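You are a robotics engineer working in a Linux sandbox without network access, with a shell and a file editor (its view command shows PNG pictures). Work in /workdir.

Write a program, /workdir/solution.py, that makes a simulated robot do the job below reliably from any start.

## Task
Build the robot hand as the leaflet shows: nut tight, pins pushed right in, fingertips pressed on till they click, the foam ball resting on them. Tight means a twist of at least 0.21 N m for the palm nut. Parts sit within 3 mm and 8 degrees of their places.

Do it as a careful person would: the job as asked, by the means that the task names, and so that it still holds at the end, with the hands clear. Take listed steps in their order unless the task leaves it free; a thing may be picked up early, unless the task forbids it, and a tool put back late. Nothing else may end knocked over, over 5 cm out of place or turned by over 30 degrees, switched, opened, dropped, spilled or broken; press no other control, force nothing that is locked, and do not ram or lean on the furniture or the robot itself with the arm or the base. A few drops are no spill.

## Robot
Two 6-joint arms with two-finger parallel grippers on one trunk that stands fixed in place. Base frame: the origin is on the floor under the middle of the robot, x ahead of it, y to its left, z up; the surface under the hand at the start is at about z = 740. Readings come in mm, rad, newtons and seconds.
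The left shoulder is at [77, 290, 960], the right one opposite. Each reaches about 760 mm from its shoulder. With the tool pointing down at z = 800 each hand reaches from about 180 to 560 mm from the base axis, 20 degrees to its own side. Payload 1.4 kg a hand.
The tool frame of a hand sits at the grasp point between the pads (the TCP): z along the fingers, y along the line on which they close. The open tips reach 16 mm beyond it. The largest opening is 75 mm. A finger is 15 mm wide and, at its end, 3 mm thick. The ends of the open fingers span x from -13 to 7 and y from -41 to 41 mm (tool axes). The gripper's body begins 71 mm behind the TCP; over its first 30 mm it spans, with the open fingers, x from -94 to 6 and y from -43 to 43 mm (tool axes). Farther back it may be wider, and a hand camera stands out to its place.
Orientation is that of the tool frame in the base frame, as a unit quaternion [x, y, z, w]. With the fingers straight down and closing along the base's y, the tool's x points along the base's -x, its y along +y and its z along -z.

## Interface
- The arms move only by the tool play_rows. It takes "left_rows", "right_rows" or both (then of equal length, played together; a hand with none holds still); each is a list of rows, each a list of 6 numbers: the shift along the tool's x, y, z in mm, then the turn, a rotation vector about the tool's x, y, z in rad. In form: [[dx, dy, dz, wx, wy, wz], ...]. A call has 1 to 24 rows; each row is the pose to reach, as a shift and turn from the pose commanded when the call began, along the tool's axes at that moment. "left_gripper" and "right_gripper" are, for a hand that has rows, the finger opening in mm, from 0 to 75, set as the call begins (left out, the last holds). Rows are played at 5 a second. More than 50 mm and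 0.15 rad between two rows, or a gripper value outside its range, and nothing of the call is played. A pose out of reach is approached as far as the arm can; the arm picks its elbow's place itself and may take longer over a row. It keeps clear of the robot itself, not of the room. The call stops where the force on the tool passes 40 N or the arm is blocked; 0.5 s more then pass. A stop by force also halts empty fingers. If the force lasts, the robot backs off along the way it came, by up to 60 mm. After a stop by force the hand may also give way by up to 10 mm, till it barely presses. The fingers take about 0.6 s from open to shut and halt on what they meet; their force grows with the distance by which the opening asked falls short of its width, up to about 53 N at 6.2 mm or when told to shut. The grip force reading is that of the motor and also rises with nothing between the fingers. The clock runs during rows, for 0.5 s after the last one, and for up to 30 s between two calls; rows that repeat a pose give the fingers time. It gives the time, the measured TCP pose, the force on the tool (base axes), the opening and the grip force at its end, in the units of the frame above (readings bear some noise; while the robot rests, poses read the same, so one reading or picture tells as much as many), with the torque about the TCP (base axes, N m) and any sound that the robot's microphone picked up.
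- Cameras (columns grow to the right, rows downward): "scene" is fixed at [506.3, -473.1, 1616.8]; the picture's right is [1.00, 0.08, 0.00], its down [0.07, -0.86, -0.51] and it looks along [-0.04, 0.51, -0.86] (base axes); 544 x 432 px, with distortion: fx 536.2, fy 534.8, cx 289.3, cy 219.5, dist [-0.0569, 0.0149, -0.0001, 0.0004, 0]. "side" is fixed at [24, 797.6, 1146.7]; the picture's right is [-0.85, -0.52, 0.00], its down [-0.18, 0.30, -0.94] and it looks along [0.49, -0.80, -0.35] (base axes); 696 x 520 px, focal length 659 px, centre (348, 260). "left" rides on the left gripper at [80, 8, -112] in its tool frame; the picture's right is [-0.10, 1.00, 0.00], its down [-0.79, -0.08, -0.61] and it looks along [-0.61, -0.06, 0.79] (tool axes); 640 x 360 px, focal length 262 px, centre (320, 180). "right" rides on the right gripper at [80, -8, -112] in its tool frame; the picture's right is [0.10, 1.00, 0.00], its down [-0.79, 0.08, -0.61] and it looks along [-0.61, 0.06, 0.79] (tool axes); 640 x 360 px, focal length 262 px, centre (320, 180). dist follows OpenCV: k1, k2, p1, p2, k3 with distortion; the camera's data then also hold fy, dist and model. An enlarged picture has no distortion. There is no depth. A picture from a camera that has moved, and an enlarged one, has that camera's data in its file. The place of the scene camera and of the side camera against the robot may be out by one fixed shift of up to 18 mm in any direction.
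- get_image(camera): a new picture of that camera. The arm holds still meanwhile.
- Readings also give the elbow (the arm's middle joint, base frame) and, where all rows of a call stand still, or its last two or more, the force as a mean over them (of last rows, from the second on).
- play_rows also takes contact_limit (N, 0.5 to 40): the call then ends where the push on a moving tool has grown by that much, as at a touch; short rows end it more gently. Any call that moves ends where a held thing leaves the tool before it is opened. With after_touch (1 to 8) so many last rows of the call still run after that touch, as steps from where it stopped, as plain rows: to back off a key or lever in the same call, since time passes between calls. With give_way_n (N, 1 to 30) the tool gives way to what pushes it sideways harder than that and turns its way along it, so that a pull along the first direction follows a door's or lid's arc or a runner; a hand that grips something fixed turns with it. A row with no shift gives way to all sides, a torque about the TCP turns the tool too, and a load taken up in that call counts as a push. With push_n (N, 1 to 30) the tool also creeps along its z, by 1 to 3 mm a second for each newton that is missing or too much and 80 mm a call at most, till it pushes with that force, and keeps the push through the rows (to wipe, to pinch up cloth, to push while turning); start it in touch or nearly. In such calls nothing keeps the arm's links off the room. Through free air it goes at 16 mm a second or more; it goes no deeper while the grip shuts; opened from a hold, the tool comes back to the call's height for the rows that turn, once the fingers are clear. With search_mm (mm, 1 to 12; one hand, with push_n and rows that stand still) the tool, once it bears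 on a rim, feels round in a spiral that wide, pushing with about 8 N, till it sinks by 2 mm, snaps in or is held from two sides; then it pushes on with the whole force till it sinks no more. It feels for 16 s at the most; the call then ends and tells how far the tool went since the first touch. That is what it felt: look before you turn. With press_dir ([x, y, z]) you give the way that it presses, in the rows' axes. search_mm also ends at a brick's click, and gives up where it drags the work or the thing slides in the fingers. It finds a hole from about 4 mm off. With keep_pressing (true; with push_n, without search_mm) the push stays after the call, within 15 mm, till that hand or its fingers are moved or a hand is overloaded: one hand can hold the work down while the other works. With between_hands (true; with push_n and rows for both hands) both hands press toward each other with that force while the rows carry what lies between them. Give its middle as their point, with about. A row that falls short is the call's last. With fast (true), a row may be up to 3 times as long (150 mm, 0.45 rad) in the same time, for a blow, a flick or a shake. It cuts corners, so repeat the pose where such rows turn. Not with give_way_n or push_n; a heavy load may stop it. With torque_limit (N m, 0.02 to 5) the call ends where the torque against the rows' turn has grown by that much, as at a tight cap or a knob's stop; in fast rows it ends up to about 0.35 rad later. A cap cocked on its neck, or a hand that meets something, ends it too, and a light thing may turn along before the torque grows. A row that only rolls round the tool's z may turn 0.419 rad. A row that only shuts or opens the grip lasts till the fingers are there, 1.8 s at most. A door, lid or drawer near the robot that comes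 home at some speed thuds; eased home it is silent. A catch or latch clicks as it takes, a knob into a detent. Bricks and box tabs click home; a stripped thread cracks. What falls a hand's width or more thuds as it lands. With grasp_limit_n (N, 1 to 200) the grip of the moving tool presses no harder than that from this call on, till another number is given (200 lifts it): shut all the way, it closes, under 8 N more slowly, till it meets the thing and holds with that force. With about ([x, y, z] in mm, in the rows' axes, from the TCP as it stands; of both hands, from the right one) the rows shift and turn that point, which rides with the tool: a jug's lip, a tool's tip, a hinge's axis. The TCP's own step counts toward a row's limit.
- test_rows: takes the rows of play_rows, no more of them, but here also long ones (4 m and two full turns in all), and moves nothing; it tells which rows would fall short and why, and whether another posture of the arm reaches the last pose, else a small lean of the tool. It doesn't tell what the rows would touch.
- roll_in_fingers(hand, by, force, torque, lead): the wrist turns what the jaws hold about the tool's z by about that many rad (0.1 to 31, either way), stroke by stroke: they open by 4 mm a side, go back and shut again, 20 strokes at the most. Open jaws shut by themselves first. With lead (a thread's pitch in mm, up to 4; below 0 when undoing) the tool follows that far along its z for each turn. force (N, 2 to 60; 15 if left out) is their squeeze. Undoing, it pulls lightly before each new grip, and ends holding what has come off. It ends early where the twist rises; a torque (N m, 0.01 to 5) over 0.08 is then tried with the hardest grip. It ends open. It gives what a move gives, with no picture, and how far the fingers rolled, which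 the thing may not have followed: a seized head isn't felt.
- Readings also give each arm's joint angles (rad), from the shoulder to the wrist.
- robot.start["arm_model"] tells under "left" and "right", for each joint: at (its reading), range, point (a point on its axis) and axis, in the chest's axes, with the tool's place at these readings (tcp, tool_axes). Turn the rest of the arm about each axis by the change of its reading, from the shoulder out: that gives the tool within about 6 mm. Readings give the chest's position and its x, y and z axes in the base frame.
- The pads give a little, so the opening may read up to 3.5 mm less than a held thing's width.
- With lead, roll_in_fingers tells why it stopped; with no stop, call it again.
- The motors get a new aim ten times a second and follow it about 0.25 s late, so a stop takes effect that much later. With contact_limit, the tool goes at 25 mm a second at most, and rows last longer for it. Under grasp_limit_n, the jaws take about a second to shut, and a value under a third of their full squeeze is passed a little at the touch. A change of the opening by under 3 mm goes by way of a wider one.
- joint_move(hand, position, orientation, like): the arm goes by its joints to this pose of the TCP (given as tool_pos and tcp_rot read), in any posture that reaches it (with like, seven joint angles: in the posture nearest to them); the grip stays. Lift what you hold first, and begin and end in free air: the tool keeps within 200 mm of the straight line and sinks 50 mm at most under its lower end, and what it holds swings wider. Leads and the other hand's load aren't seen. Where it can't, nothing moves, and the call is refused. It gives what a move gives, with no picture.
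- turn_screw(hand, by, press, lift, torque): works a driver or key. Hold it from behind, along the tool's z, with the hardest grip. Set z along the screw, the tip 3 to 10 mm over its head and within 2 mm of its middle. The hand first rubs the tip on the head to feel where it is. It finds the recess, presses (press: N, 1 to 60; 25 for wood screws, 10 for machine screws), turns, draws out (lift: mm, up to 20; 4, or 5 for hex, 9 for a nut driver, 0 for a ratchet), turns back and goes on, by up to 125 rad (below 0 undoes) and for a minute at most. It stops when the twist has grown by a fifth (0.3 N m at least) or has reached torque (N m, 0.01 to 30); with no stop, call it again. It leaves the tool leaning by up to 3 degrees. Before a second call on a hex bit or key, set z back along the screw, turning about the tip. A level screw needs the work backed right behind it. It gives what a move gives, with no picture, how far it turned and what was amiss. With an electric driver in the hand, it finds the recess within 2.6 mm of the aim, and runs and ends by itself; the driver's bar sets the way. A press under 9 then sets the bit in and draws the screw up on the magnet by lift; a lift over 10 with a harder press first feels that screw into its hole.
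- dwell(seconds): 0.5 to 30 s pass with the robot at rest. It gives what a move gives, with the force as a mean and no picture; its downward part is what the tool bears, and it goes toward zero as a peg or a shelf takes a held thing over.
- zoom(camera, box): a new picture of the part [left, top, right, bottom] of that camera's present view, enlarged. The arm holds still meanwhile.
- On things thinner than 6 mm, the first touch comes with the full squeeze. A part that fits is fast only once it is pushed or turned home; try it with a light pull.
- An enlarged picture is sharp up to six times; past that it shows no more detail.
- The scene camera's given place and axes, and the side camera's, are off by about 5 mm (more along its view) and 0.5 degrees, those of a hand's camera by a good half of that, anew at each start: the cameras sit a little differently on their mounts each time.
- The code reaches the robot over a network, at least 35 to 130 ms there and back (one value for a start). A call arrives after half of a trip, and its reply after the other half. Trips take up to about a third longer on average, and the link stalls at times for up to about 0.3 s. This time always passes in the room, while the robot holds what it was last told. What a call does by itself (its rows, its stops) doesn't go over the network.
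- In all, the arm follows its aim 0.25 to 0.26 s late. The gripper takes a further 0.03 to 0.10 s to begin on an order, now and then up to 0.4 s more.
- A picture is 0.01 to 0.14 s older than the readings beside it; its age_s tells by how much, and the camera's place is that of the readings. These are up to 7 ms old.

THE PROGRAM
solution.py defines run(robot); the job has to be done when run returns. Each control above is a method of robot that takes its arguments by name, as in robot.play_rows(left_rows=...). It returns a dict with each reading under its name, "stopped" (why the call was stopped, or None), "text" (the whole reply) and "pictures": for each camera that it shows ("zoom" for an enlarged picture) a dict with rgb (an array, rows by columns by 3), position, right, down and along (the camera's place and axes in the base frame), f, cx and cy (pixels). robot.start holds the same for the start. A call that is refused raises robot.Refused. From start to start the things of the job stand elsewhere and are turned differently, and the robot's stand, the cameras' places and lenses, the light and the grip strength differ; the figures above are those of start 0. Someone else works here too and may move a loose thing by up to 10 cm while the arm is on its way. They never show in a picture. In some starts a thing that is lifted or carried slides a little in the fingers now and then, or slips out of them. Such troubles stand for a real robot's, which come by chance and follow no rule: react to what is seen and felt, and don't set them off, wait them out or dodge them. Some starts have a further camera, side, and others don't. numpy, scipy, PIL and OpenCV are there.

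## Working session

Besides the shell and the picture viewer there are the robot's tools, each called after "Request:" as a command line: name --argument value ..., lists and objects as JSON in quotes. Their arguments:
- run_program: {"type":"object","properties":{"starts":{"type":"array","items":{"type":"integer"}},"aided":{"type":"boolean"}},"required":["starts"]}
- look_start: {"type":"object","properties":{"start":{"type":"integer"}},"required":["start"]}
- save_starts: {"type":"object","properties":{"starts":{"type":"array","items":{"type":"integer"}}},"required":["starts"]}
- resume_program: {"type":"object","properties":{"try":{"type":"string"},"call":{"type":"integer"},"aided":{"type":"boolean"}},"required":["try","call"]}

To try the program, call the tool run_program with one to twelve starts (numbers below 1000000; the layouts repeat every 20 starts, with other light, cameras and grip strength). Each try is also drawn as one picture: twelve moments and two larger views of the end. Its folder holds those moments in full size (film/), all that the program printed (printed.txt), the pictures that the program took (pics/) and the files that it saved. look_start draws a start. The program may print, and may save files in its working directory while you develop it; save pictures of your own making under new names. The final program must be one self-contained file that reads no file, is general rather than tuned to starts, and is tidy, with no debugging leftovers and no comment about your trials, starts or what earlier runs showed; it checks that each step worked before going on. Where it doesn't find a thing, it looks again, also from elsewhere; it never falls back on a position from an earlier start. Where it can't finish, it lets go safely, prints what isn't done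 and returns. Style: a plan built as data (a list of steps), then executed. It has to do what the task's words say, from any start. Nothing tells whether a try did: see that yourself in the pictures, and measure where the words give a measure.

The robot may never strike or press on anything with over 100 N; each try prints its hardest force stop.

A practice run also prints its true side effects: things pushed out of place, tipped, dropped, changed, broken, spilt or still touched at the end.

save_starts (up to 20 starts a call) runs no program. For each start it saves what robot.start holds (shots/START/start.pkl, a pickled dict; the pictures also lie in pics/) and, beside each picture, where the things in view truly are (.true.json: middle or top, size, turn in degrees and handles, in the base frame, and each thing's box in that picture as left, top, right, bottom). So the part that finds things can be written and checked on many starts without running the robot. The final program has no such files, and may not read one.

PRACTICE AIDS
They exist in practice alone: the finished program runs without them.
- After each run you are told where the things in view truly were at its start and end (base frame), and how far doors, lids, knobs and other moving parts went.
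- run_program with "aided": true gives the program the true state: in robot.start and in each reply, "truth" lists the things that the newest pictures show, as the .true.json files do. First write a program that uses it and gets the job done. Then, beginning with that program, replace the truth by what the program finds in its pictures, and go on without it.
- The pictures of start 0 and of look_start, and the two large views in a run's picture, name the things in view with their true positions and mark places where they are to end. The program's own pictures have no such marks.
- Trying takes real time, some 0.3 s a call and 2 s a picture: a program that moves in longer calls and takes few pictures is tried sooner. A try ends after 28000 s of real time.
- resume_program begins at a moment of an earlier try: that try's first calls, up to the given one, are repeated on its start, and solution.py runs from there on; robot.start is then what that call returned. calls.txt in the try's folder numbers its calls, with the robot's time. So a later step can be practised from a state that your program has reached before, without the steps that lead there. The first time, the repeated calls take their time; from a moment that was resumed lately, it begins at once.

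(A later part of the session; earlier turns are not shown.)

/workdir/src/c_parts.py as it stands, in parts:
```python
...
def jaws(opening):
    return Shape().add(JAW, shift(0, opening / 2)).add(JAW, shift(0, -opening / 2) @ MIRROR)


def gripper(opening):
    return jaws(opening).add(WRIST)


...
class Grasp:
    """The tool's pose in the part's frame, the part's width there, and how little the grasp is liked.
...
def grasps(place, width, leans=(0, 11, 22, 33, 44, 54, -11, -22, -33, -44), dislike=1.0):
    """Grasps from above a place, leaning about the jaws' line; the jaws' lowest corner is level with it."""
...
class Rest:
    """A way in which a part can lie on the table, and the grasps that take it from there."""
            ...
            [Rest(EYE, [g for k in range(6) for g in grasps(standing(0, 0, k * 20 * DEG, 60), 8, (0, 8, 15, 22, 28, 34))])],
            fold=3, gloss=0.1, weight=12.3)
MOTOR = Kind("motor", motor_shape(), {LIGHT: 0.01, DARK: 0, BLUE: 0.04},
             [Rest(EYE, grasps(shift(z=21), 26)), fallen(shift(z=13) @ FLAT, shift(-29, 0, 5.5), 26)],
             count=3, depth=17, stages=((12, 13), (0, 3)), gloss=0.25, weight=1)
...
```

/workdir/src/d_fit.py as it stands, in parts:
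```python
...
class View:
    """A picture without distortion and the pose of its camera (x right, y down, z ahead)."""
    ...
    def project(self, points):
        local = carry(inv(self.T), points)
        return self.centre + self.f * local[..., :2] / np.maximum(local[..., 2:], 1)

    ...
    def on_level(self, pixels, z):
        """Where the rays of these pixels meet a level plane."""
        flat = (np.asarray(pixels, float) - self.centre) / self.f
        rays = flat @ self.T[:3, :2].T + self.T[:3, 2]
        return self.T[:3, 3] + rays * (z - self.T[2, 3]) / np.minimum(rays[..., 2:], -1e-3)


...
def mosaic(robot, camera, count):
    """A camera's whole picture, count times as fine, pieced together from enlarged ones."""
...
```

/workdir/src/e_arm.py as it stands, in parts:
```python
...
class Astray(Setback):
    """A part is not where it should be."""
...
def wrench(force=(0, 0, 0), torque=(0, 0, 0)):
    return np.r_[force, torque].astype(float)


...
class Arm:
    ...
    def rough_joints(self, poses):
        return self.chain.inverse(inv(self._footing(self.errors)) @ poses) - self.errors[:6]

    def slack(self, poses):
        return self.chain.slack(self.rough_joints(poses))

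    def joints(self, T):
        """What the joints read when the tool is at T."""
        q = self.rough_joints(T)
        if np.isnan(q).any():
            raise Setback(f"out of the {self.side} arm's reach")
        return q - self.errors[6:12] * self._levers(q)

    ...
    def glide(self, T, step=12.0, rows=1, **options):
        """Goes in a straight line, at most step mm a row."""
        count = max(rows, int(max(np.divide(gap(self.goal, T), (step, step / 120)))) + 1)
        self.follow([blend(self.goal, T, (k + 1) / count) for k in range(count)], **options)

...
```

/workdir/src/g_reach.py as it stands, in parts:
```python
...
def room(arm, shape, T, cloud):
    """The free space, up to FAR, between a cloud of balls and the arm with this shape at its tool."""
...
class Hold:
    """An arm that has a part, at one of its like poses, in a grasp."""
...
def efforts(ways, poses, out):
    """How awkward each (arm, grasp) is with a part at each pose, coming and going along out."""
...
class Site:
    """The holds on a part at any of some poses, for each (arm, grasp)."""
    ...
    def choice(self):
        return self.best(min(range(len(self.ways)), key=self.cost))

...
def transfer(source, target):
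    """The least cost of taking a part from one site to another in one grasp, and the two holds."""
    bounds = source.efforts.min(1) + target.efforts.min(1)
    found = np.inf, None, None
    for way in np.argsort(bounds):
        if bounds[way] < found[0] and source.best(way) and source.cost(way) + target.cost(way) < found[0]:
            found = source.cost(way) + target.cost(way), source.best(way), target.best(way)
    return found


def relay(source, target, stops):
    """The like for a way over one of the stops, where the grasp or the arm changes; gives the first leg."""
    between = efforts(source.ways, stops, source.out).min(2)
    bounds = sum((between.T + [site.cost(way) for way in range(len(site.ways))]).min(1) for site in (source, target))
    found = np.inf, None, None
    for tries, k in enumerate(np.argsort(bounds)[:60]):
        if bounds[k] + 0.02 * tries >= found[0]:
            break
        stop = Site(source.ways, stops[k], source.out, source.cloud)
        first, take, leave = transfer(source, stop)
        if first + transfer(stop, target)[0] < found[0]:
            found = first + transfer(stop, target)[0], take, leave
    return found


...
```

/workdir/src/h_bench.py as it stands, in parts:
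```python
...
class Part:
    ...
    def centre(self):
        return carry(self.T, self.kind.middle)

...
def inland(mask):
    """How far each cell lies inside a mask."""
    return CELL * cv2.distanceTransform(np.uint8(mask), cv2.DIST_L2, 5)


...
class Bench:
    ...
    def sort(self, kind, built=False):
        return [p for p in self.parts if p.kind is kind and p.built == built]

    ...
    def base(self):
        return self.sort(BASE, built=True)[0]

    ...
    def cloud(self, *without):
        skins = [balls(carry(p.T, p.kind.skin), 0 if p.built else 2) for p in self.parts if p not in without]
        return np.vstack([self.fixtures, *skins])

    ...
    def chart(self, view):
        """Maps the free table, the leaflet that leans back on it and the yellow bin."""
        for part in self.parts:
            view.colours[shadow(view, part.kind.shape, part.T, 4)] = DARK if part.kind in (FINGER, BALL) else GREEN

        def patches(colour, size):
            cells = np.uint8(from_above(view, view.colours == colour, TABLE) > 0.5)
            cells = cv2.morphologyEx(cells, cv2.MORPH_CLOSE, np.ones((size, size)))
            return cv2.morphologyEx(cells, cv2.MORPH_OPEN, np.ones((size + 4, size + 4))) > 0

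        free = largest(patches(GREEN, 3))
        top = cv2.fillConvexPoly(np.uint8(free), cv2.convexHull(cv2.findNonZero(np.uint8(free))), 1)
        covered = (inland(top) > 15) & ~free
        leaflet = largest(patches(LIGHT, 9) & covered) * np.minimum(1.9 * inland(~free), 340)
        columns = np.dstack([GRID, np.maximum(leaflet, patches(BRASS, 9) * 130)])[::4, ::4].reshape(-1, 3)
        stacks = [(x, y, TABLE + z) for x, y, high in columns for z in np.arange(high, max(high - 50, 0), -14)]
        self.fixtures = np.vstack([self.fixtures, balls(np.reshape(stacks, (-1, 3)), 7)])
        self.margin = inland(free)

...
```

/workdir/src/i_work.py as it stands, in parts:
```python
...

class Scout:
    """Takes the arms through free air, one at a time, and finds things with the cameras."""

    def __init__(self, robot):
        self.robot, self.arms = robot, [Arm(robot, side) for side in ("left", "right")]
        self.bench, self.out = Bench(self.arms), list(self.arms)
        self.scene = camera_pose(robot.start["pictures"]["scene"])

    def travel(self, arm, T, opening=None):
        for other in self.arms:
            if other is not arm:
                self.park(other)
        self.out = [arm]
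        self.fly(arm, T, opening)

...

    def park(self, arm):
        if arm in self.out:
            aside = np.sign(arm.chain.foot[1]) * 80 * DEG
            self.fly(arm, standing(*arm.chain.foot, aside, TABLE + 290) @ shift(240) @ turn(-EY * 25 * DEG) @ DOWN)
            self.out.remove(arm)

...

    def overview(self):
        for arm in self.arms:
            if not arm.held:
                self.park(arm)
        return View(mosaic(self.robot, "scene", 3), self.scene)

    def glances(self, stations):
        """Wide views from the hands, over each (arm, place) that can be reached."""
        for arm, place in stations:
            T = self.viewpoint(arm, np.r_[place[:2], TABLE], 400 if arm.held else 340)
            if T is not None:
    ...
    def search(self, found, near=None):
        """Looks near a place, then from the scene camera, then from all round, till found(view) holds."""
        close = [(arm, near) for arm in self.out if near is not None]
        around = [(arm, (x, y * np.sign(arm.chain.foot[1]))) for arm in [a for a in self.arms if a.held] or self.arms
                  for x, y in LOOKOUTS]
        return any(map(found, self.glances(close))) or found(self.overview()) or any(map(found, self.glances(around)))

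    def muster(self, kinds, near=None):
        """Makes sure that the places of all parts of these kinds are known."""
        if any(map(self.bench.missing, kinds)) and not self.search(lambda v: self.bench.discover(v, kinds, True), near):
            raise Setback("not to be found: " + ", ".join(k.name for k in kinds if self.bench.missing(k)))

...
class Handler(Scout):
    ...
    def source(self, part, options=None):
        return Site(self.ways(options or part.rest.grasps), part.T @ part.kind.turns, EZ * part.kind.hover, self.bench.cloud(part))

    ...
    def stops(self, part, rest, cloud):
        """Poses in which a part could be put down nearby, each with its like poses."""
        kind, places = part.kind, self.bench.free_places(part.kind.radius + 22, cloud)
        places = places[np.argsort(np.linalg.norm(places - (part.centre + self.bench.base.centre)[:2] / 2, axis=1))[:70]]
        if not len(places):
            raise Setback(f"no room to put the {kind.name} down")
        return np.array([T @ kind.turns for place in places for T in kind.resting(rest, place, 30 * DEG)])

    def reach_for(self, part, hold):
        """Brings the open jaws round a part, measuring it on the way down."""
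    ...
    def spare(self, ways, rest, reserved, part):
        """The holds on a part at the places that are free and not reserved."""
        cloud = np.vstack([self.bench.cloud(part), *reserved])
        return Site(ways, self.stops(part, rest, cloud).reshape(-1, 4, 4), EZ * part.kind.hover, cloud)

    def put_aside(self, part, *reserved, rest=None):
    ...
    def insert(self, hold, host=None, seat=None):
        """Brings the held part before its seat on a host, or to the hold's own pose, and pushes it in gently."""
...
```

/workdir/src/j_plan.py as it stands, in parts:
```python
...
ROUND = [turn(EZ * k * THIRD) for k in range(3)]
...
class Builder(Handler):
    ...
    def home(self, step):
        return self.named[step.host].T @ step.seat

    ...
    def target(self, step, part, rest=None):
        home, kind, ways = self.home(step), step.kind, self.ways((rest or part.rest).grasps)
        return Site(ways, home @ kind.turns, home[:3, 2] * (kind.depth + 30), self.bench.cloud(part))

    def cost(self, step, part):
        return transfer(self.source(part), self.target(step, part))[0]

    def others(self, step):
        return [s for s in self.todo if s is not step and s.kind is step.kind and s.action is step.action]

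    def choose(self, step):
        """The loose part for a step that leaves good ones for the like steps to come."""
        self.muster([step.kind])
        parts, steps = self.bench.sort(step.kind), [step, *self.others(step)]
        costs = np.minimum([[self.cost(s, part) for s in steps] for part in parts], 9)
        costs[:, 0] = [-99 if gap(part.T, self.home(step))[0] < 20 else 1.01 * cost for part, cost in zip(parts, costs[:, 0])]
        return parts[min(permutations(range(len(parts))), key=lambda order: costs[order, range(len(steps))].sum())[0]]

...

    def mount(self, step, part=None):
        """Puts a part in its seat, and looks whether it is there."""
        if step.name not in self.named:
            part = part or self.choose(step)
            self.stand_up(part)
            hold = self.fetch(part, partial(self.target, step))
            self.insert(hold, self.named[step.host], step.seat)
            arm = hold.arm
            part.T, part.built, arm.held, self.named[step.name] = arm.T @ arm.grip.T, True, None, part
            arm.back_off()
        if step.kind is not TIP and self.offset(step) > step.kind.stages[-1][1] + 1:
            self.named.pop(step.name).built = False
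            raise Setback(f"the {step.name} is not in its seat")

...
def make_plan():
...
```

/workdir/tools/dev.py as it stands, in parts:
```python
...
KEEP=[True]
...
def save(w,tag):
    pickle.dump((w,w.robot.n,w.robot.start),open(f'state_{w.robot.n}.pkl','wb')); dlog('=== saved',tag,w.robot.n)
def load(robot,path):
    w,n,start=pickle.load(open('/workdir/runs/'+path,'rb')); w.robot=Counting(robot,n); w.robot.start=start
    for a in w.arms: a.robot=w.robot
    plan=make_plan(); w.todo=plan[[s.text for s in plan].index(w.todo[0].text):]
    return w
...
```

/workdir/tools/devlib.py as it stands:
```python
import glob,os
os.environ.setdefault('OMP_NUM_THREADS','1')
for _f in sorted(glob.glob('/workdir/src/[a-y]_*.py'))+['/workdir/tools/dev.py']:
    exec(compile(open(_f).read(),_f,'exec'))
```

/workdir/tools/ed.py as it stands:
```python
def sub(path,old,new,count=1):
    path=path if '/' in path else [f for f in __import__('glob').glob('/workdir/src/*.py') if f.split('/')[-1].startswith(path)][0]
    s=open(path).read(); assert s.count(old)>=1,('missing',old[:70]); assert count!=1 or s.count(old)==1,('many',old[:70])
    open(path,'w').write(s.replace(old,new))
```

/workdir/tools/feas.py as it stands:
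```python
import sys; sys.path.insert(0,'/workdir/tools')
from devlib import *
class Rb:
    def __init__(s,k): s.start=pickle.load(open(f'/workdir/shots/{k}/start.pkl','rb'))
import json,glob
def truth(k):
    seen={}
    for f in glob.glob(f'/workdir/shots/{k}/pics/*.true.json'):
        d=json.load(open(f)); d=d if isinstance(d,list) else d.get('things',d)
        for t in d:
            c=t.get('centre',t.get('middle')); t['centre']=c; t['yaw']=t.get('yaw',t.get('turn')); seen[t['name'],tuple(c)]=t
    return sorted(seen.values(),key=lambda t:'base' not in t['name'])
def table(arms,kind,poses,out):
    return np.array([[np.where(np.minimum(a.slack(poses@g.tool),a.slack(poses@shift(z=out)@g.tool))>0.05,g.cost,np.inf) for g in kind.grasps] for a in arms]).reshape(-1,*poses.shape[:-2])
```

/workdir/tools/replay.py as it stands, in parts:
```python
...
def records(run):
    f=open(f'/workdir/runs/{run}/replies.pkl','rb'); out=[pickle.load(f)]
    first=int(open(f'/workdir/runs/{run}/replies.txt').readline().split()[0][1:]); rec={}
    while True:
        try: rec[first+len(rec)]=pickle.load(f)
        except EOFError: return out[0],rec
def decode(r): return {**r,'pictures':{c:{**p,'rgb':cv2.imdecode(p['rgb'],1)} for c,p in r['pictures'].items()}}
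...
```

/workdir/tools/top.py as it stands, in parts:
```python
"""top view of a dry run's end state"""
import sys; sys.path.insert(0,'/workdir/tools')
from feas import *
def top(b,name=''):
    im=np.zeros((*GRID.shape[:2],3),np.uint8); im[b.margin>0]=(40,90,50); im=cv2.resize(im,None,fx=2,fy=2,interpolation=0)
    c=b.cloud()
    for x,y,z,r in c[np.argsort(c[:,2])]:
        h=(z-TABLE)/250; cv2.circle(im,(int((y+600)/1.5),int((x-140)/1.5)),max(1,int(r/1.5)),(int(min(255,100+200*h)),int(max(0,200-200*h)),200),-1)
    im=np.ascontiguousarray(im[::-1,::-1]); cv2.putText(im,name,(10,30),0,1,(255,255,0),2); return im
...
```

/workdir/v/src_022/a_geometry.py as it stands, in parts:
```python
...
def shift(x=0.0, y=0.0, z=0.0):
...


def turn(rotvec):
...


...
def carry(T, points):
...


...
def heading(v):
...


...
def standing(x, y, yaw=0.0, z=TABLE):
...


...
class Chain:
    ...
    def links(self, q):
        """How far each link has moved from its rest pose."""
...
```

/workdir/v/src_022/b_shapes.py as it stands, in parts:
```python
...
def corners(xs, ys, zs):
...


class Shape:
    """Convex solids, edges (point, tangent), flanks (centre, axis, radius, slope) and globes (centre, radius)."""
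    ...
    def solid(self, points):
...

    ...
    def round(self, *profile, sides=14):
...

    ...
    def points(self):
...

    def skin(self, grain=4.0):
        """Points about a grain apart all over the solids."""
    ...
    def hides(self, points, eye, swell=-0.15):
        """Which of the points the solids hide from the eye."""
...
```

View /workdir/v/m.png

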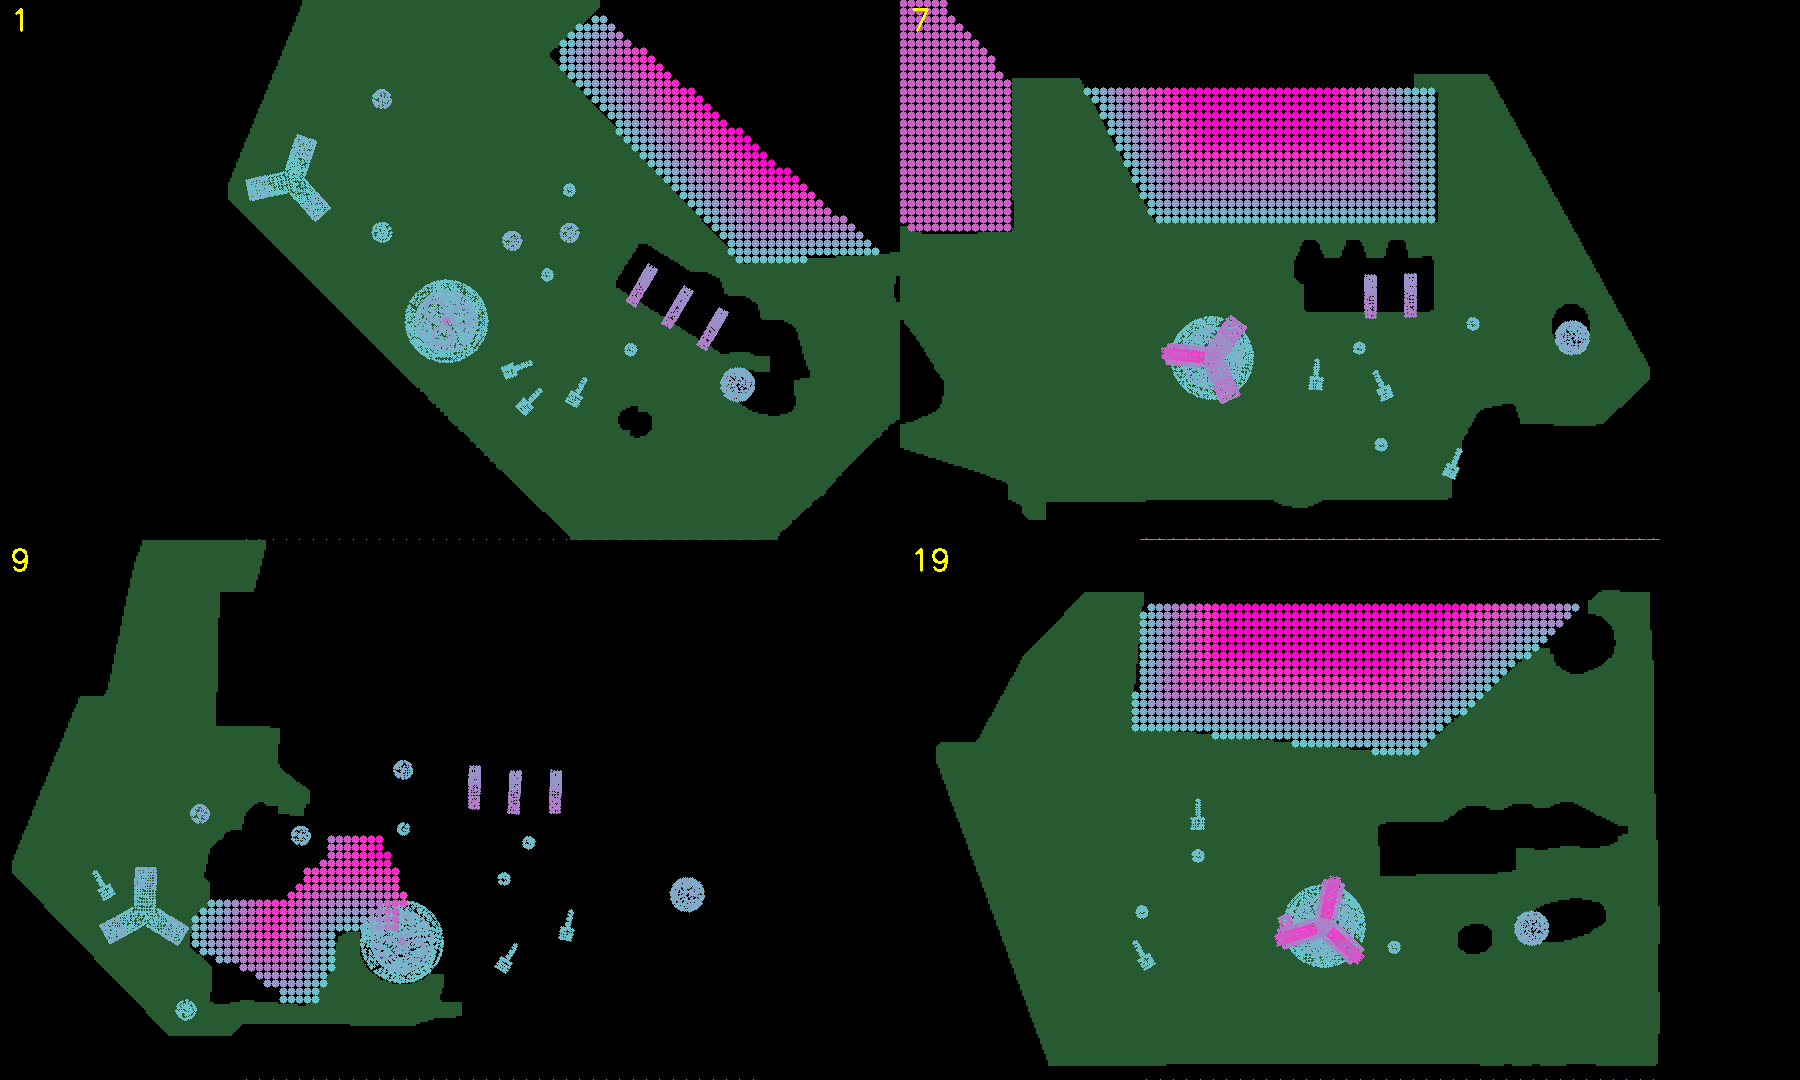

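```bash
cd /workdir && ls -la v/bench_9.pkl v/bench_19.pkl; ls tools; ls runs | tr '\n' ' ' | cut -c1-1500; echo; ls runs/022_start29/pics | head -20; cat tools/replay.py | head -40
```

```text
-rw-r--r-- 1 agent agent 589728 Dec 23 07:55 v/bench_19.pkl
-rw-r--r-- 1 agent agent 529111 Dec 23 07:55 v/bench_9.pkl
__pycache__
cases.py
col.py
dev.py
devlib.py
dry.py
dryall.sh
ed.py
feas.py
fit2.py
fit3.py
fit4.py
fit5.py
harvest.py
lagstat.py
log.sh
model_fit.py
mont.py
poses.py
rep.py
replay.py
stats.py
t2.py
t3.py
t_chart.py
t_find.py
tgrip.py
top.py
002_start0 003_start0 004_start14 004_start16 004_start18 004_start4 005_start14 005_start4 006_start14 006_start4 007_start14 007_start4 008_start14 008_start4 009_start14 009_start4 010_start4 011_start4 012_start14 012_start16 012_start4 012_start9 013_start20 013_start21 013_start22 013_start23 013_start25 013_start26 013_start27 013_start28 013_start30 013_start31 014_start27 015_start0 015_start10 016_start0 017_start0 017_start5 018_start0 019_start0 020_start0 021_start0 022_start24 022_start29 022_start32 022_start33 022_start34 022_start35 022_start36 022_start37 022_start38 022_start39 

000_left.json
000_left.png
000_right.json
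000_right.png
000_scene.json
000_scene.png
000_side.json
000_side.png
002_zoom.json
002_zoom.png
004_zoom.json
004_zoom.png
006_zoom.json
006_zoom.png
008_zoom.json
008_zoom.png
010_zoom.json
010_zoom.png
013_zoom.json
013_zoom.png
"""replays a run offline from its recorded replies: replay.py RUN [STATE]"""
import sys; sys.path.insert(0,'/workdir/tools')
import devlib
from devlib import *
def records(run):
    f=open(f'/workdir/runs/{run}/replies.pkl','rb'); out=[pickle.load(f)]
    first=int(open(f'/workdir/runs/{run}/replies.txt').readline().split()[0][1:]); rec={}
    while True:
        try: rec[first+len(rec)]=pickle.load(f)
        except EOFError: return out[0],rec
def decode(r): return {**r,'pictures':{c:{**p,'rgb':cv2.imdecode(p['rgb'],1)} for c,p in r['pictures'].items()}}
class Replay:
    class Refused(Exception): pass
    def __init__(s,run,n=0): s.start,s.rec=records(run); s.n=n
    def __getattr__(s,name):
        def call(**k):
            s.n+=1
            if s.n not in s.rec or s.rec[s.n][0]!=name: print('diverged at',s.n,name); raise Enough
            return decode(s.rec[s.n][2])
        return call
def fit_record(run,i,rec=None):
    d=pickle.load(open(f'/workdir/runs/{run}/fit/{i:03d}.pkl','rb')); rec=rec or records(run)[1]
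    d['view']=View(next(iter(decode(rec[d['call']][2])['pictures'].values())),d['C']); return d
if __name__=='__main__':
    os.makedirs('/workdir/v/rp',exist_ok=True); os.chdir('/workdir/v/rp'); run=sys.argv[1]; n=int(sys.argv[2]) if sys.argv[2:] else 0
    dev_run(Replay(run,n),f'{run}/state_{n}.pkl' if n else None)
```

```bash
cd /workdir && cat > tools/t_wake.py <<'EOF'
"""redo the wake step offline for each recorded run; saves the scene views and benches"""
import sys; sys.path.insert(0,'/workdir/tools')
from replay import *
from top import top
devlib.LOGF[0]=open('/dev/null','w'); devlib.KEEP[0]=False
class Zooms:
    def __init__(s,run):
        s.start,rec=records(run); s.z=[r[2] for n,r in sorted(rec.items()) if r[0]=='zoom' and r[1]['camera']=='scene']
    def zoom(s,**k): return decode(s.z.pop(0))
for d in sorted(glob.glob('/workdir/runs/*/replies.pkl')):
    run=d.split('/')[-2]; k=int(run.split('start')[1]); f=f'/workdir/v/scene_{k}.pkl'
    if os.path.exists(f): continue
    try: r=Zooms(run)
    except Exception as e: continue
    if len(r.z)<9 or 'arm_model' not in r.start or open(d[:-3]+'txt').read(3)!='#1 ': continue
    pickle.dump((r.start,mosaic(r,'scene',3)),open(f,'wb')); print(run)
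EOF
python tools/t_wake.py | tr '\n' ' '; cat > /tmp/p.py <<'EOF'
import sys; sys.path.insert(0,'/workdir/tools')
from devlib import *
st,m=pickle.load(open('/workdir/v/scene_29.pkl','rb')); v=View(m)
pal=np.uint8([(0,120,0),(255,255,255),(40,40,40),(0,0,255),(255,0,0),(255,128,0),(200,200,0),(150,100,50),(255,0,255)])
Image.fromarray(cv2.resize(np.hstack([v.rgb,pal[v.colours]]),None,fx=.45,fy=.45,interpolation=cv2.INTER_AREA)).save('/workdir/v/m.png')
EOF
python /tmp/p.py; cat tools/t_chart.py
```

```text
022_start24 022_start29 022_start32 022_start33 022_start34 022_start35 022_start36 022_start37 022_start38 022_start39 from col import *
ims=[]
def chart_img(b):
    im=np.zeros(GRID.shape[:2]+(3,),np.uint8); im[...,1]=np.clip(b.margin*2,0,150)+(b.margin>0)*50
    c=b.cloud(); c=c[np.argsort(c[:,2])]
    for x,y,z,r in c:
        h=z-TABLE; cv2.circle(im,(int((y+600)/CELL),int((x-140)/CELL)),max(0,int(r/CELL)-1),(int(min(255,80+h)),int(min(255,max(0,h-120)*1.3)),int(max(0,200-2*h))),-1)
    return Image.fromarray(im[::-1,::-1])
if __name__=='__main__':
  for k in STARTS:
    for tag,v,e in views(k,(0,)):
        w=Builder(Rb(k%20),make_plan())
        v.T[2,3]-=find(v,BASE,BASE.rests,height=15).T[2,3]-TABLE
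        w.bench.parts=pickle.load(open(f'/workdir/v/bench_{k%20}.pkl','rb')).parts; w.bench.chart(v); ims.append(chart_img(w.bench)); pickle.dump(w.bench,open(f'/workdir/v/bench_{k%20}.pkl','wb'))
  mont(ims,'v/a.png',3,1.2)
```

View /workdir/v/m.png

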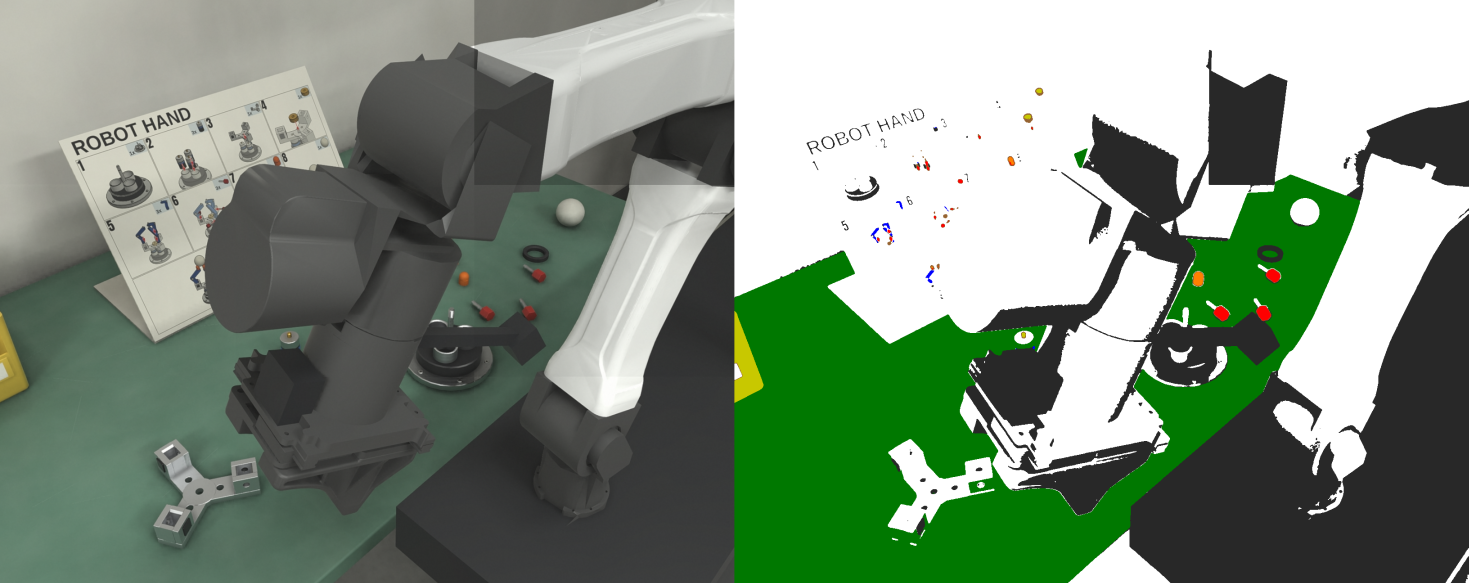

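```bash
cd /workdir && cat > /tmp/p.py <<'EOF'
import json,glob,re,numpy as np
seen={}
for f in glob.glob('/workdir/shots/*/pics/*scene.json')+glob.glob('/workdir/runs/*/pics/000_scene.json'):
    k=int(re.search(r'(?:shots/|start)(\d+)',f)[1]); d=json.load(open(f)); seen[k]=d
print(list(seen[0].keys()))
for k in sorted(seen): d=seen[k]; print(k,np.round(d['position']).astype(int).tolist(),end='; ')
EOF
python /tmp/p.py; sed -n 1,30p tools/col.py
```

```text
['position', 'right', 'down', 'along', 'f', 'cx', 'cy', 'fy', 'dist', 'model', 'age_s']
0 [506, -473, 1617]; 1 [765, 666, 1441]; 2 [262, 144, 1838]; 3 [579, -621, 1582]; 4 [82, 758, 1354]; 5 [729, -646, 1410]; 6 [191, -868, 1518]; 7 [620, -852, 1605]; 8 [708, -354, 1507]; 9 [731, -326, 1637]; 10 [340, 770, 1441]; 11 [68, -622, 1347]; 12 [731, -545, 1546]; 13 [658, -540, 1646]; 14 [552, 869, 1471]; 15 [348, 869, 1353]; 16 [674, -255, 1600]; 17 [348, -734, 1442]; 18 [268, 784, 1410]; 19 [639, -542, 1372]; 20 [713, 553, 1629]; 21 [745, 646, 1474]; 22 [151, -457, 1685]; 23 [211, 701, 1321]; 24 [249, -753, 1683]; 25 [832, -318, 1650]; 26 [344, -581, 1361]; 27 [-90, -276, 1688]; 28 [526, -567, 1366]; 29 [-114, 743, 1416]; 30 [345, 731, 1491]; 31 [224, -987, 1555]; 32 [-38, -376, 1664]; 33 [551, -526, 1525]; 34 [818, -372, 1702]; 35 [785, -632, 1422]; 36 [815, -233, 1536]; 37 [368, -762, 1398]; 38 [363, 695, 1543]; 39 [146, 892, 1359]; from model_fit import *
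def views(k,only=None):
    d=f'/workdir/runs/013_start{k}'
    if not os.path.exists(d+'/sv.pkl'):
        p=loadpic(d+'/pics/000_scene'); t=loadpic(sorted(glob.glob(d+'/pics/*zoom.json'))[7][:-5]); t.update({a:3*p[a] for a in('f','cx','cy')},rgb=np.array(Image.open(d+'/sv_0.png'))); yield 'scene',View(t),{}; return
    for i,e in enumerate(pickle.load(open(d+'/sv.pkl','rb'))):
        if only is None or i in only: yield e['tag'],View({**e['pic'],'rgb':np.array(Image.open(f'{d}/sv_{i}.png'))},e['T']),e
STARTS=[20,21,22,23,25,26,27,28,30,31]
if __name__=='__main__':
    H={}
    for k in STARTS:
        for tag,v,e in views(k,(0,2,5)):
            lg=np.log(cv2.GaussianBlur(v.rgb.astype(np.float32),(0,0),1)+6); f=np.dstack([lg[...,0]-lg[...,1],lg[...,2]-lg[...,1],lg.mean(2)])
            g=(f[...,0]+f[...,1]<-0.25)&(f[...,0]<-0.08)&(f[...,1]<0.1); t=np.median(f[g],0); print(k,tag,t.round(2).tolist(),end='; ')
            f-=t; H.setdefault('table',[]).append(f[g][::200])
            for p in truth_parts(truth(k%20)):
                if not v.holds(v.project(p.centre),20): continue
                st=slide(v,p.kind.shape,[p.T],(),25,1,level=True)
                if not st: continue
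                fit=refine([(v,())],p.kind.shape,Fit(p.T,doubt(p.T,p.T,15,2)),st[0])
                if fit.score<.55: continue
                m=np.zeros(v.rgb.shape[:2],np.uint8)
                for _,pts in p.kind.shape.solids: cv2.fillConvexPoly(m,cv2.convexHull(np.int32(v.project(carry(fit.T,pts)).round())),1)
                x=f[cv2.erode(m,None,iterations=2)>0]; H.setdefault(p.kind.name,[]).append(x[np.random.randint(len(x),size=500)])
    ims=[]
    for n,xs in H.items():
        x=np.vstack(xs); h=np.histogram2d(x[:,1],x[:,0],150,[[-1.5,1.5],[-1.2,1.8]])[0]; im=cv2.resize(np.uint8(255*np.log1p(h)/np.log1p(h.max())),None,fx=3,fy=3); im=np.dstack([im]*3).copy()
        for a in np.arange(-1,1.6,.5):
            u=int((a+1.2)*150); w=int((a+1.5)*150); cv2.line(im,(u,0),(u,450),(255,0,0) if a==0 else(0,90,0)); cv2.line(im,(0,w),(450,w),(255,0,0) if a==0 else(0,90,0))
        cv2.putText(im,f'{n} {len(xs)} L{np.percentile(x[:,2],[10,50,90])}',(5,20),0,.55,(255,255,0)); ims.append(Image.fromarray(im))
```

Request:
save_starts --starts '[1000,1001,1002,1003,1004,1005,1006,1007,1008,1009,1010,1011,1012,1013,1014,1015,1016,1017,1018,1019]'

```text
shots/1000: start.pkl, pics/000_scene.true.json, pics/000_right.true.json, pics/000_left.true.json, pics/000_side.true.json
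shots/1001: start.pkl, pics/000_scene.true.json, pics/000_right.true.json, pics/000_left.true.json, pics/000_side.true.json
shots/1002: start.pkl, pics/000_scene.true.json, pics/000_right.true.json, pics/000_left.true.json, pics/000_side.true.json
shots/1003: start.pkl, pics/000_scene.true.json, pics/000_right.true.json, pics/000_left.true.json, pics/000_side.true.json
shots/1004: start.pkl, pics/000_scene.true.json, pics/000_right.true.json, pics/000_left.true.json, pics/000_side.true.json
shots/1005: start.pkl, pics/000_scene.true.json, pics/000_right.true.json, pics/000_left.true.json, pics/000_side.true.json
shots/1006: start.pkl, pics/000_scene.true.json, pics/000_right.true.json, pics/000_left.true.json, pics/000_side.true.json
shots/1007: start.pkl, pics/000_scene.true.json, pics/000_right.true.json, pics/000_left.true.json, pics/000_side.true.json
shots/1008: start.pkl, pics/000_scene.true.json, pics/000_right.true.json, pics/000_left.true.json, pics/000_side.true.json
shots/1009: start.pkl, pics/000_scene.true.json, pics/000_right.true.json, pics/000_left.true.json, pics/000_side.true.json
shots/1010: start.pkl, pics/000_scene.true.json, pics/000_right.true.json, pics/000_left.true.json, pics/000_side.true.json
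shots/1011: start.pkl, pics/000_scene.true.json, pics/000_right.true.json, pics/000_left.true.json, pics/000_side.true.json
shots/1012: start.pkl, pics/000_scene.true.json, pics/000_right.true.json, pics/000_left.true.json, pics/000_side.true.json
shots/1013: start.pkl, pics/000_scene.true.json, pics/000_right.true.json, pics/000_left.true.json, pics/000_side.true.json
shots/1014: start.pkl, pics/000_scene.true.json, pics/000_right.true.json, pics/000_left.true.json, pics/000_side.true.json
shots/1015: start.pkl, pics/000_scene.true.json, pics/000_right.true.json, pics/000_left.true.json, pics/000_side.true.json
shots/1016: start.pkl, pics/000_scene.true.json, pics/000_right.true.json, pics/000_left.true.json, pics/000_side.true.json
shots/1017: start.pkl, pics/000_scene.true.json, pics/000_right.true.json, pics/000_left.true.json, pics/000_side.true.json
shots/1018: start.pkl, pics/000_scene.true.json, pics/000_right.true.json, pics/000_left.true.json, pics/000_side.true.json
shots/1019: start.pkl, pics/000_scene.true.json, pics/000_right.true.json, pics/000_left.true.json, pics/000_side.true.json
```

```bash
cd /workdir && cat > /tmp/p.py <<'EOF'
import sys; sys.path.insert(0,'/workdir/tools')
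from feas import *
import re
for k in range(20):
    a,b=truth(k),truth(1000+k); print(k,np.round(a[0]['centre'][:2]),np.round(b[0]['centre'][:2]),end=' | ')
eyes={}
for f in glob.glob('/workdir/shots/*/pics/*scene.json')+glob.glob('/workdir/runs/*/pics/000_scene.json'):
    k=int(re.search(r'(?:shots/|start)(\d+)',f)[1]); eyes[k]=np.array(json.load(open(f))['position'])
w=Builder(Rb(0),make_plan())
cells=GRID[::5,::5].reshape(-1,2); cells=cells[(cells[:,0]>190)&(cells[:,0]<750)&(cells[:,1]>-400)&(cells[:,1]<600)]; cells=np.c_[cells,np.full(len(cells),TABLE)]
def body(arm,T):
    q=arm.joints(T); L=arm.chain.links(q); s=Shape().add(gripper(20),T)
    P=[carry(L[j],arm.chain.points[j]) for j in (1,2,3,4)]
    cube=corners(*[(-30,30)]*3)
    for a,b in zip(P,P[1:]): s.solid(np.vstack([a+cube,b+cube]))
    return s
opts=[(80,240,290,25),(110,240,290,25),(140,240,290,25),(-80,240,290,25),(-100,240,290,25),(80,170,230,10),(-90,170,230,10)]
print()
for o in opts: print(o,[ (a.slack(standing(*a.chain.foot,np.sign(a.chain.foot[1])*o[0]*DEG,TABLE+o[2])@shift(o[1])@turn(-EY*o[3]*DEG)@DOWN).round(2)) for a in w.arms])
for k in sorted(eyes):
    row=[]
    for arm in w.arms:
        row.append([int(100*body(arm,standing(*arm.chain.foot,np.sign(arm.chain.foot[1])*a*DEG,TABLE+h)@shift(r)@turn(-EY*l*DEG)@DOWN).hides(cells,eyes[k]).mean()) for a,r,h,l in opts])
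    if max(r[0] for r in row)>4: print(k,eyes[k].round(),*row)
EOF
python /tmp/p.py
```

```text
0 [560.  70.] [560.  70.] | 1 [464.  92.] [464.  92.] | 2 [423. 139.] [423. 139.] | 3 [521.  89.] [521.  89.] | 4 [353. 124.] [353. 124.] | 5 [571. -15.] [571. -15.] | 6 [476. 118.] [476. 118.] | 7 [251. 153.] [251. 153.] | 8 [455. 145.] [455. 145.] | 9 [338. 146.] [339. 145.] | 10 [517.  78.] [517.  78.] | 11 [500.  45.] [500.  45.] | 12 [493. 264.] [493. 264.] | 13 [502. 104.] [502. 104.] | 14 [363. 145.] [363. 145.] | 15 [504. 109.] [504. 109.] | 16 [345. 163.] [345. 163.] | 17 [516. -12.] [516. -12.] | 18 [380. 134.] [380. 135.] | 19 [371. 275.] [371. 275.] | 
(80, 240, 290, 25) [np.float64(0.41), np.float64(0.41)]
(110, 240, 290, 25) [np.float64(0.41), np.float64(0.41)]
(140, 240, 290, 25) [np.float64(0.14), np.float64(0.14)]
(-80, 240, 290, 25) [np.float64(0.41), np.float64(0.41)]
(-100, 240, 290, 25) [np.float64(0.41), np.float64(0.41)]
(80, 170, 230, 10) [np.float64(0.34), np.float64(0.34)]
(-90, 170, 230, 10) [np.float64(0.34), np.float64(0.34)]
4 [  82.  758. 1354.] [15, 0, 0, 0, 0, 6, 0] [0, 0, 0, 0, 0, 0, 0]
11 [  68. -622. 1347.] [0, 0, 0, 0, 0, 0, 0] [64, 0, 5, 0, 2, 28, 0]
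27 [ -90. -276. 1688.] [0, 0, 0, 12, 1, 0, 4] [5, 6, 7, 21, 11, 5, 10]
29 [-114.  743. 1416.] [60, 24, 13, 14, 18, 60, 19] [0, 0, 0, 0, 0, 0, 0]
32 [ -38. -376. 1664.] [0, 0, 0, 7, 0, 0, 0] [5, 5, 5, 16, 6, 4, 5]
```

```bash
cd /workdir && cat > /tmp/e2.py <<'EOF'
import sys; sys.path.insert(0,'tools')
from ed import sub
sub('i_','''    def park(self, arm):
        if arm in self.out:
            aside = np.sign(arm.chain.foot[1]) * 80 * DEG
            self.fly(arm, standing(*arm.chain.foot, aside, TABLE + 290) @ shift(240) @ turn(-EY * 25 * DEG) @ DOWN)
''','''    def park(self, arm):
        if arm in self.out:
            self.fly(arm, folded(arm, 80))
''')
sub('i_','''class Scout:''','''def folded(arm, degrees):
    """The tool's pose with the arm drawn in and swung to its own side."""
    swung = standing(*arm.chain.foot, np.sign(arm.chain.foot[1]) * degrees * DEG, TABLE + 290)
    return swung @ shift(240) @ turn(-EY * 25 * DEG) @ DOWN


class Scout:''')
sub('i_','''    def overview(self):
        for arm in self.arms:
            if not arm.held:
                self.park(arm)
''','''    def overview(self):
        """The scene camera's view, with the arms out of its way."""
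        view = View(self.robot.start["pictures"]["scene"], self.scene)
        for arm in (a for a in self.arms if not a.held):
            self.park(arm)
        for arm in self.arms:
            wrist = view.project(carry(arm.T, arm.chain.wrist))
            if not self.out and np.linalg.norm(np.subtract(*view.on_level([wrist, view.centre], TABLE))) < 600:
                self.travel(arm, folded(arm, -80))
''')
sub('h_','''        covered = (inland(top) > 15) & ~free
''','''        covered = (inland(top) > 15) & ~free & (np.linalg.norm(GRID, axis=2) > 520)
''')
sub('c_','''            fold=3, gloss=0.1, weight=12.3)''','''            fold=3, hover=48, gloss=0.1, weight=12.3)''')
sub('c_','''[Rest(EYE, grasps(shift(z=21), 26)), fallen''','''[Rest(EYE, grasps(shift(z=21), 26) + grasps(shift(-2, 0, 31), 26, (49, 54), dislike=3)),
              fallen''')
sub('i_','''        places = places[np.argsort(np.linalg.norm(places - (part.centre + self.bench.base.centre)[:2] / 2, axis=1))[:70]]
''','''        places = places[np.argsort(np.linalg.norm(places - part.centre[:2], axis=1))]
        places = np.vstack([places[:40], places[40:800:9]])
''')
sub('i_','''could be put down nearby, each''','''could be put down, most of them nearby, each''')
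sub('i_','''        return Site(ways, self.stops(part, rest, cloud).reshape(-1, 4, 4), EZ * part.kind.hover, cloud)
''','''        site = Site(ways, self.stops(part, rest, cloud).reshape(-1, 4, 4), EZ * part.kind.hover, cloud)
        site.efforts += toll(site.poses, part.T)
        return site
''')
sub('g_','''def relay(source''','''def toll(poses, *ends):
    """The cost of carrying a part between each pose and the ends."""
    return sum(0.001 * np.linalg.norm((poses - T)[..., :2, 3], axis=-1) for T in ends)


def relay(source''')
sub('g_','''    found = np.inf, None, None
    for tries, k in enumerate(np.argsort(bounds)[:60]):
''','''    ends = source.poses[0], target.poses[0]
    tolls = toll(stops[:, 0], *ends) - toll(*ends)
    found, bounds = (np.inf, None, None), bounds + tolls
    for tries, k in enumerate(np.argsort(bounds)[:60]):
''')
sub('g_','''        if first + transfer(stop, target)[0] < found[0]:
            found = first + transfer(stop, target)[0], take, leave
''','''        found = min(found, (first + transfer(stop, target)[0] + tolls[k], take, leave), key=lambda leg: leg[0])
''')
s=open('src/j_plan.py').read()
a=s.index('    def others('); b=s.index('    def mount(self')
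s=s[:a]+'''    def detour(self, step, part, stop):
        """The cost if a finger is first stood in the socket of a later step and gripped anew there."""
        if step.kind is not FINGER or stop is step:
            return np.inf
        return self.cost(stop, part) + transfer(*(self.target(s, part, UPRIGHT) for s in (stop, step)))[0] + DETOUR

    def alike(self, step):
        return [s for s in self.todo if s.kind is step.kind and s.action is step.action]

    def allot(self, steps):
        """The least cost of doing like steps with the loose parts, and the part for the first of them."""
        self.muster([steps[0].kind])
        parts = self.bench.sort(steps[0].kind)
        costs = np.array([[min(self.cost(s, p), self.detour(s, p, steps[-1]), 9) for s in steps] for p in parts])
        costs[:, 0] = [-99 if gap(p.T, self.home(steps[0]))[0] < 20 else 1.01 * cost for p, cost in zip(parts, costs[:, 0])]
        total, order = min((costs[order, range(len(steps))].sum(), order) for order in permutations(range(len(parts))))
        return total, parts[order[0]]

    def number_sockets(self, step):
        """Lets that socket come last which serves best as a stop for the other fingers."""
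        steps, plate = [s for s in self.todo if s.kind is FINGER], self.named[PLATE.name]
        plate.T = plate.T @ ROUND[np.argmin([self.allot(steps[k:] + steps[:k])[0] for k in range(3)])]

    def mount_finger(self, step):
        """Mounts a finger, by way of a free socket if no one grasp serves."""
        if step.name not in self.named:
            part = self.allot(self.alike(step))[1]
            stop = min(self.alike(step), key=partial(self.detour, step, part))
            if self.detour(step, part, stop) < self.cost(step, part):
                self.mount(stop, part)
                self.named.pop(stop.name).built = False
            self.mount(step, part)
        else:
            self.mount(step)

'''+s[b:]
s=s.replace("part = part or self.choose(step)","part = part or self.allot(self.alike(step))[1]")
open('src/j_plan.py','w').write(s)
EOF
python /tmp/e2.py; cat > /tmp/p.py <<'EOF'
import sys; sys.path.insert(0,'/workdir/tools')
from feas import *
from top import top
# layout 9: chart from the start picture
old=pickle.load(open('/workdir/v/bench_9.pkl','rb'))
for k in (1009,):
    r=Rb(k); w=Builder(r,make_plan()); w.bench.parts=old.parts; v=View(r.start['pictures']['scene']); w.bench.chart(v)
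    pickle.dump(w.bench,open('/workdir/v/bench_9.pkl','wb')); print((w.bench.margin>0).sum())
EOF
python /tmp/p.py; (python tools/dry.py 1 7 5 & python tools/dry.py 9 19; wait) 2>&1 | cut -c1-150
```

```text
58759
stand the wrist base within reach: no grasp takes the motor to its place
1 left 23 calls 0 looks 0 t 0 cpu 4
    fetch < put_aside < set_base < work
7 left 0 calls 379 looks 140 t 666 cpu 47
9 left 0 calls 390 looks 135 t 721 cpu 62
   lag (np.float64(71.47861322427298), np.float64(0.22946717842929637))
   lag (np.float64(71.5766711880713), np.float64(0.22571204930732705))
5 left 0 calls 370 looks 132 t 665 cpu 45
19 left 0 calls 401 looks 141 t 699 cpu 70
```

```bash
cd /workdir && cat > /tmp/p.py <<'EOF'
import sys; sys.path.insert(0,'/workdir/tools')
from feas import *
np.set_printoptions(precision=2)
w=pickle.load(open(f'/workdir/v/end_1.pkl','rb')); a=w.arms[0]
print([t['centre'] for t in truth(1) if 'motor' in t['name']])
for r in (700,720,735,746,755):
  for g in MOTOR.grasps[3:6]+MOTOR.grasps[-2:]:
    T=standing(60+r,300)@g.tool
    print(r,round(-np.arcsin(T[2,0])/DEG),T[2,3].round(),a.rough_joints(T)[1:4],a.slack(T).round(2),a.rough_joints(shift(z=60)@T)[1:4],a.slack(shift(z=60)@T).round(2), room(a,gripper(46),T,w.bench.cloud()) if a.slack(T)>-1 else '')
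w=Builder(Rb(5),make_plan()); w.bench=pickle.load(open('/workdir/v/bench_5.pkl','rb'))
s=w.source(w.bench.base); print(s.efforts.min(1).reshape(12,6), np.array([s.cost(i) for i in range(72)]).reshape(12,6)[6:])
EOF
python /tmp/p.py
```

```text
[[597.0, -92.0, 764.0], [585.0, -6.0, 764.0], [797.0, 188.0, 764.0]]
700 33 777.0 [nan nan nan] -1.0 [nan nan nan] -1.0 
700 44 776.0 [nan nan nan] -1.0 [nan nan nan] -1.0 
700 54 775.0 [1.38 0.67 0.15] 0.16 [1.28 0.62 0.29] 0.11 1.6759490966796875
700 49 785.0 [1.5  0.32 0.47] -0.2 [nan nan nan] -1.0 10.54065227508545
700 54 785.0 [1.34 0.71 0.15] 0.19 [1.25 0.64 0.31] 0.12 3.32537841796875
720 33 777.0 [nan nan nan] -1.0 [nan nan nan] -1.0 
720 44 776.0 [nan nan nan] -1.0 [nan nan nan] -1.0 
720 54 775.0 [nan nan nan] -1.0 [nan nan nan] -1.0 
720 49 785.0 [nan nan nan] -1.0 [nan nan nan] -1.0 
720 54 785.0 [nan nan nan] -1.0 [nan nan nan] -1.0 
735 33 777.0 [nan nan nan] -1.0 [nan nan nan] -1.0 
735 44 776.0 [nan nan nan] -1.0 [nan nan nan] -1.0 
735 54 775.0 [nan nan nan] -1.0 [nan nan nan] -1.0 
735 49 785.0 [nan nan nan] -1.0 [nan nan nan] -1.0 
735 54 785.0 [nan nan nan] -1.0 [nan nan nan] -1.0 
746 33 777.0 [nan nan nan] -1.0 [nan nan nan] -1.0 
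746 44 776.0 [nan nan nan] -1.0 [nan nan nan] -1.0 
746 54 775.0 [nan nan nan] -1.0 [nan nan nan] -1.0 
746 49 785.0 [nan nan nan] -1.0 [nan nan nan] -1.0 
746 54 785.0 [nan nan nan] -1.0 [nan nan nan] -1.0 
755 33 777.0 [nan nan nan] -1.0 [nan nan nan] -1.0 
755 44 776.0 [nan nan nan] -1.0 [nan nan nan] -1.0 
755 54 775.0 [nan nan nan] -1.0 [nan nan nan] -1.0 
755 49 785.0 [nan nan nan] -1.0 [nan nan nan] -1.0 
755 54 785.0 [nan nan nan] -1.0 [nan nan nan] -1.0 
[[ inf  inf  inf  inf  inf  inf]
 [ inf  inf  inf  inf  inf  inf]
 [ inf  inf  inf  inf  inf 0.18]
 [ inf  inf  inf  inf  inf 0.18]
 [ inf  inf  inf  inf  inf 0.39]
 [ inf  inf  inf  inf  inf  inf]
 [ inf  inf  inf  inf 0.41 0.18]
 [ inf  inf  inf  inf  inf 0.2 ]
 [ inf  inf  inf  inf  inf  inf]
 [ inf  inf  inf  inf  inf  inf]
 [ inf  inf  inf  inf  inf 0.22]
 [ inf  inf  inf  inf  inf 0.18]] [[ inf  inf  inf  inf 0.41 0.18]
 [ inf  inf  inf  inf  inf 0.2 ]
 [ inf  inf  inf  inf  inf  inf]
 [ inf  inf  inf  inf  inf  inf]
 [ inf  inf  inf  inf  inf 0.22]
 [ inf  inf  inf  inf  inf 0.18]]
```

```bash
cd /workdir && cat > /tmp/e3.py <<'EOF'
import sys; sys.path.insert(0,'tools')
from ed import sub
sub('c_','''grasps(shift(-2, 0, 31), 26, (49, 54), dislike=3)''','''grasps(shift(z=29), 26, (56,), dislike=2)''')
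sub('i_','''        source = self.source(part)
        if source.choice() is None:
''','''        source = self.source(part)
        if np.isinf(source.efforts).all() and part.rest is not UPRIGHT:
            self.draw_in(part)
        if source.choice() is None:
''')
sub('i_','''    def stops(self''','''    def draw_in(self, part):
        """Drags a part that lies beyond any grasp nearer, under the tip of the shut jaws."""
        arm = min(self.arms, key=lambda a: np.linalg.norm(part.centre[:2] - a.chain.foot))
        height = np.percentile(carry(part.T, part.kind.skin)[:, 2], 93)
        top = standing(*part.centre[:2], heading(part.centre[:2] - arm.chain.foot), height) @ shift(9, 0, 4)
        tool = top @ turn(-EZ * 14 * DEG) @ turn(-EY * 66 * DEG) @ DOWN @ QUARTER @ shift(z=-JAW_TIP)
        self.reach_for(part, Hold(arm, Grasp(inv(part.T) @ tool, 0, 0), part.T, 0, 40, 0))
        arm.glide(arm.goal, rows=4, load=wrench(-EZ * 2))
        arm.glide(shift(*-70 * top[:3, 0]) @ arm.goal, 3)
        arm.retreat = shift(z=40) @ arm.goal
        raise Astray(f"the {part.kind.name} had to be drawn within reach", part)

    def stops(self''')
EOF
python /tmp/e3.py; cat solution.py; python - <<'EOF'
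import sys; sys.path.insert(0,'/workdir/tools')
from feas import *
w=pickle.load(open(f'/workdir/v/end_1.pkl','rb')); a=w.arms[0]
print(np.percentile(MOTOR.skin[:,2],93))
for lean in (60,66,70,74):
  print(lean,[[ (a.slack(standing(60+r,300,0,782+h)@shift(9,0,4)@turn(-EZ * 14 * DEG) @ turn(-EY * lean * DEG) @ DOWN @ QUARTER @ shift(z=-JAW_TIP))).round(2).item() for h in (0,40)] for r in (640,700,740,746,752,757)])
EOF
```

```text
import sys; sys.path.insert(0,'/workdir/tools')
from devlib import *
def run(robot): dev_run(robot)
41.35
60 [[0.37, 0.37], [0.37, 0.37], [0.15, 0.19], [0.02, 0.07], [-0.2, -0.11], [-1.0, -0.2]]
66 [[0.39, 0.39], [0.39, 0.39], [0.3, 0.35], [0.21, 0.27], [0.1, 0.17], [-0.03, 0.08]]
70 [[0.41, 0.41], [0.4, 0.4], [0.35, 0.4], [0.27, 0.34], [0.17, 0.26], [0.08, 0.18]]
74 [[0.42, 0.42], [0.42, 0.42], [0.37, 0.42], [0.3, 0.38], [0.21, 0.31], [0.12, 0.24]]
```

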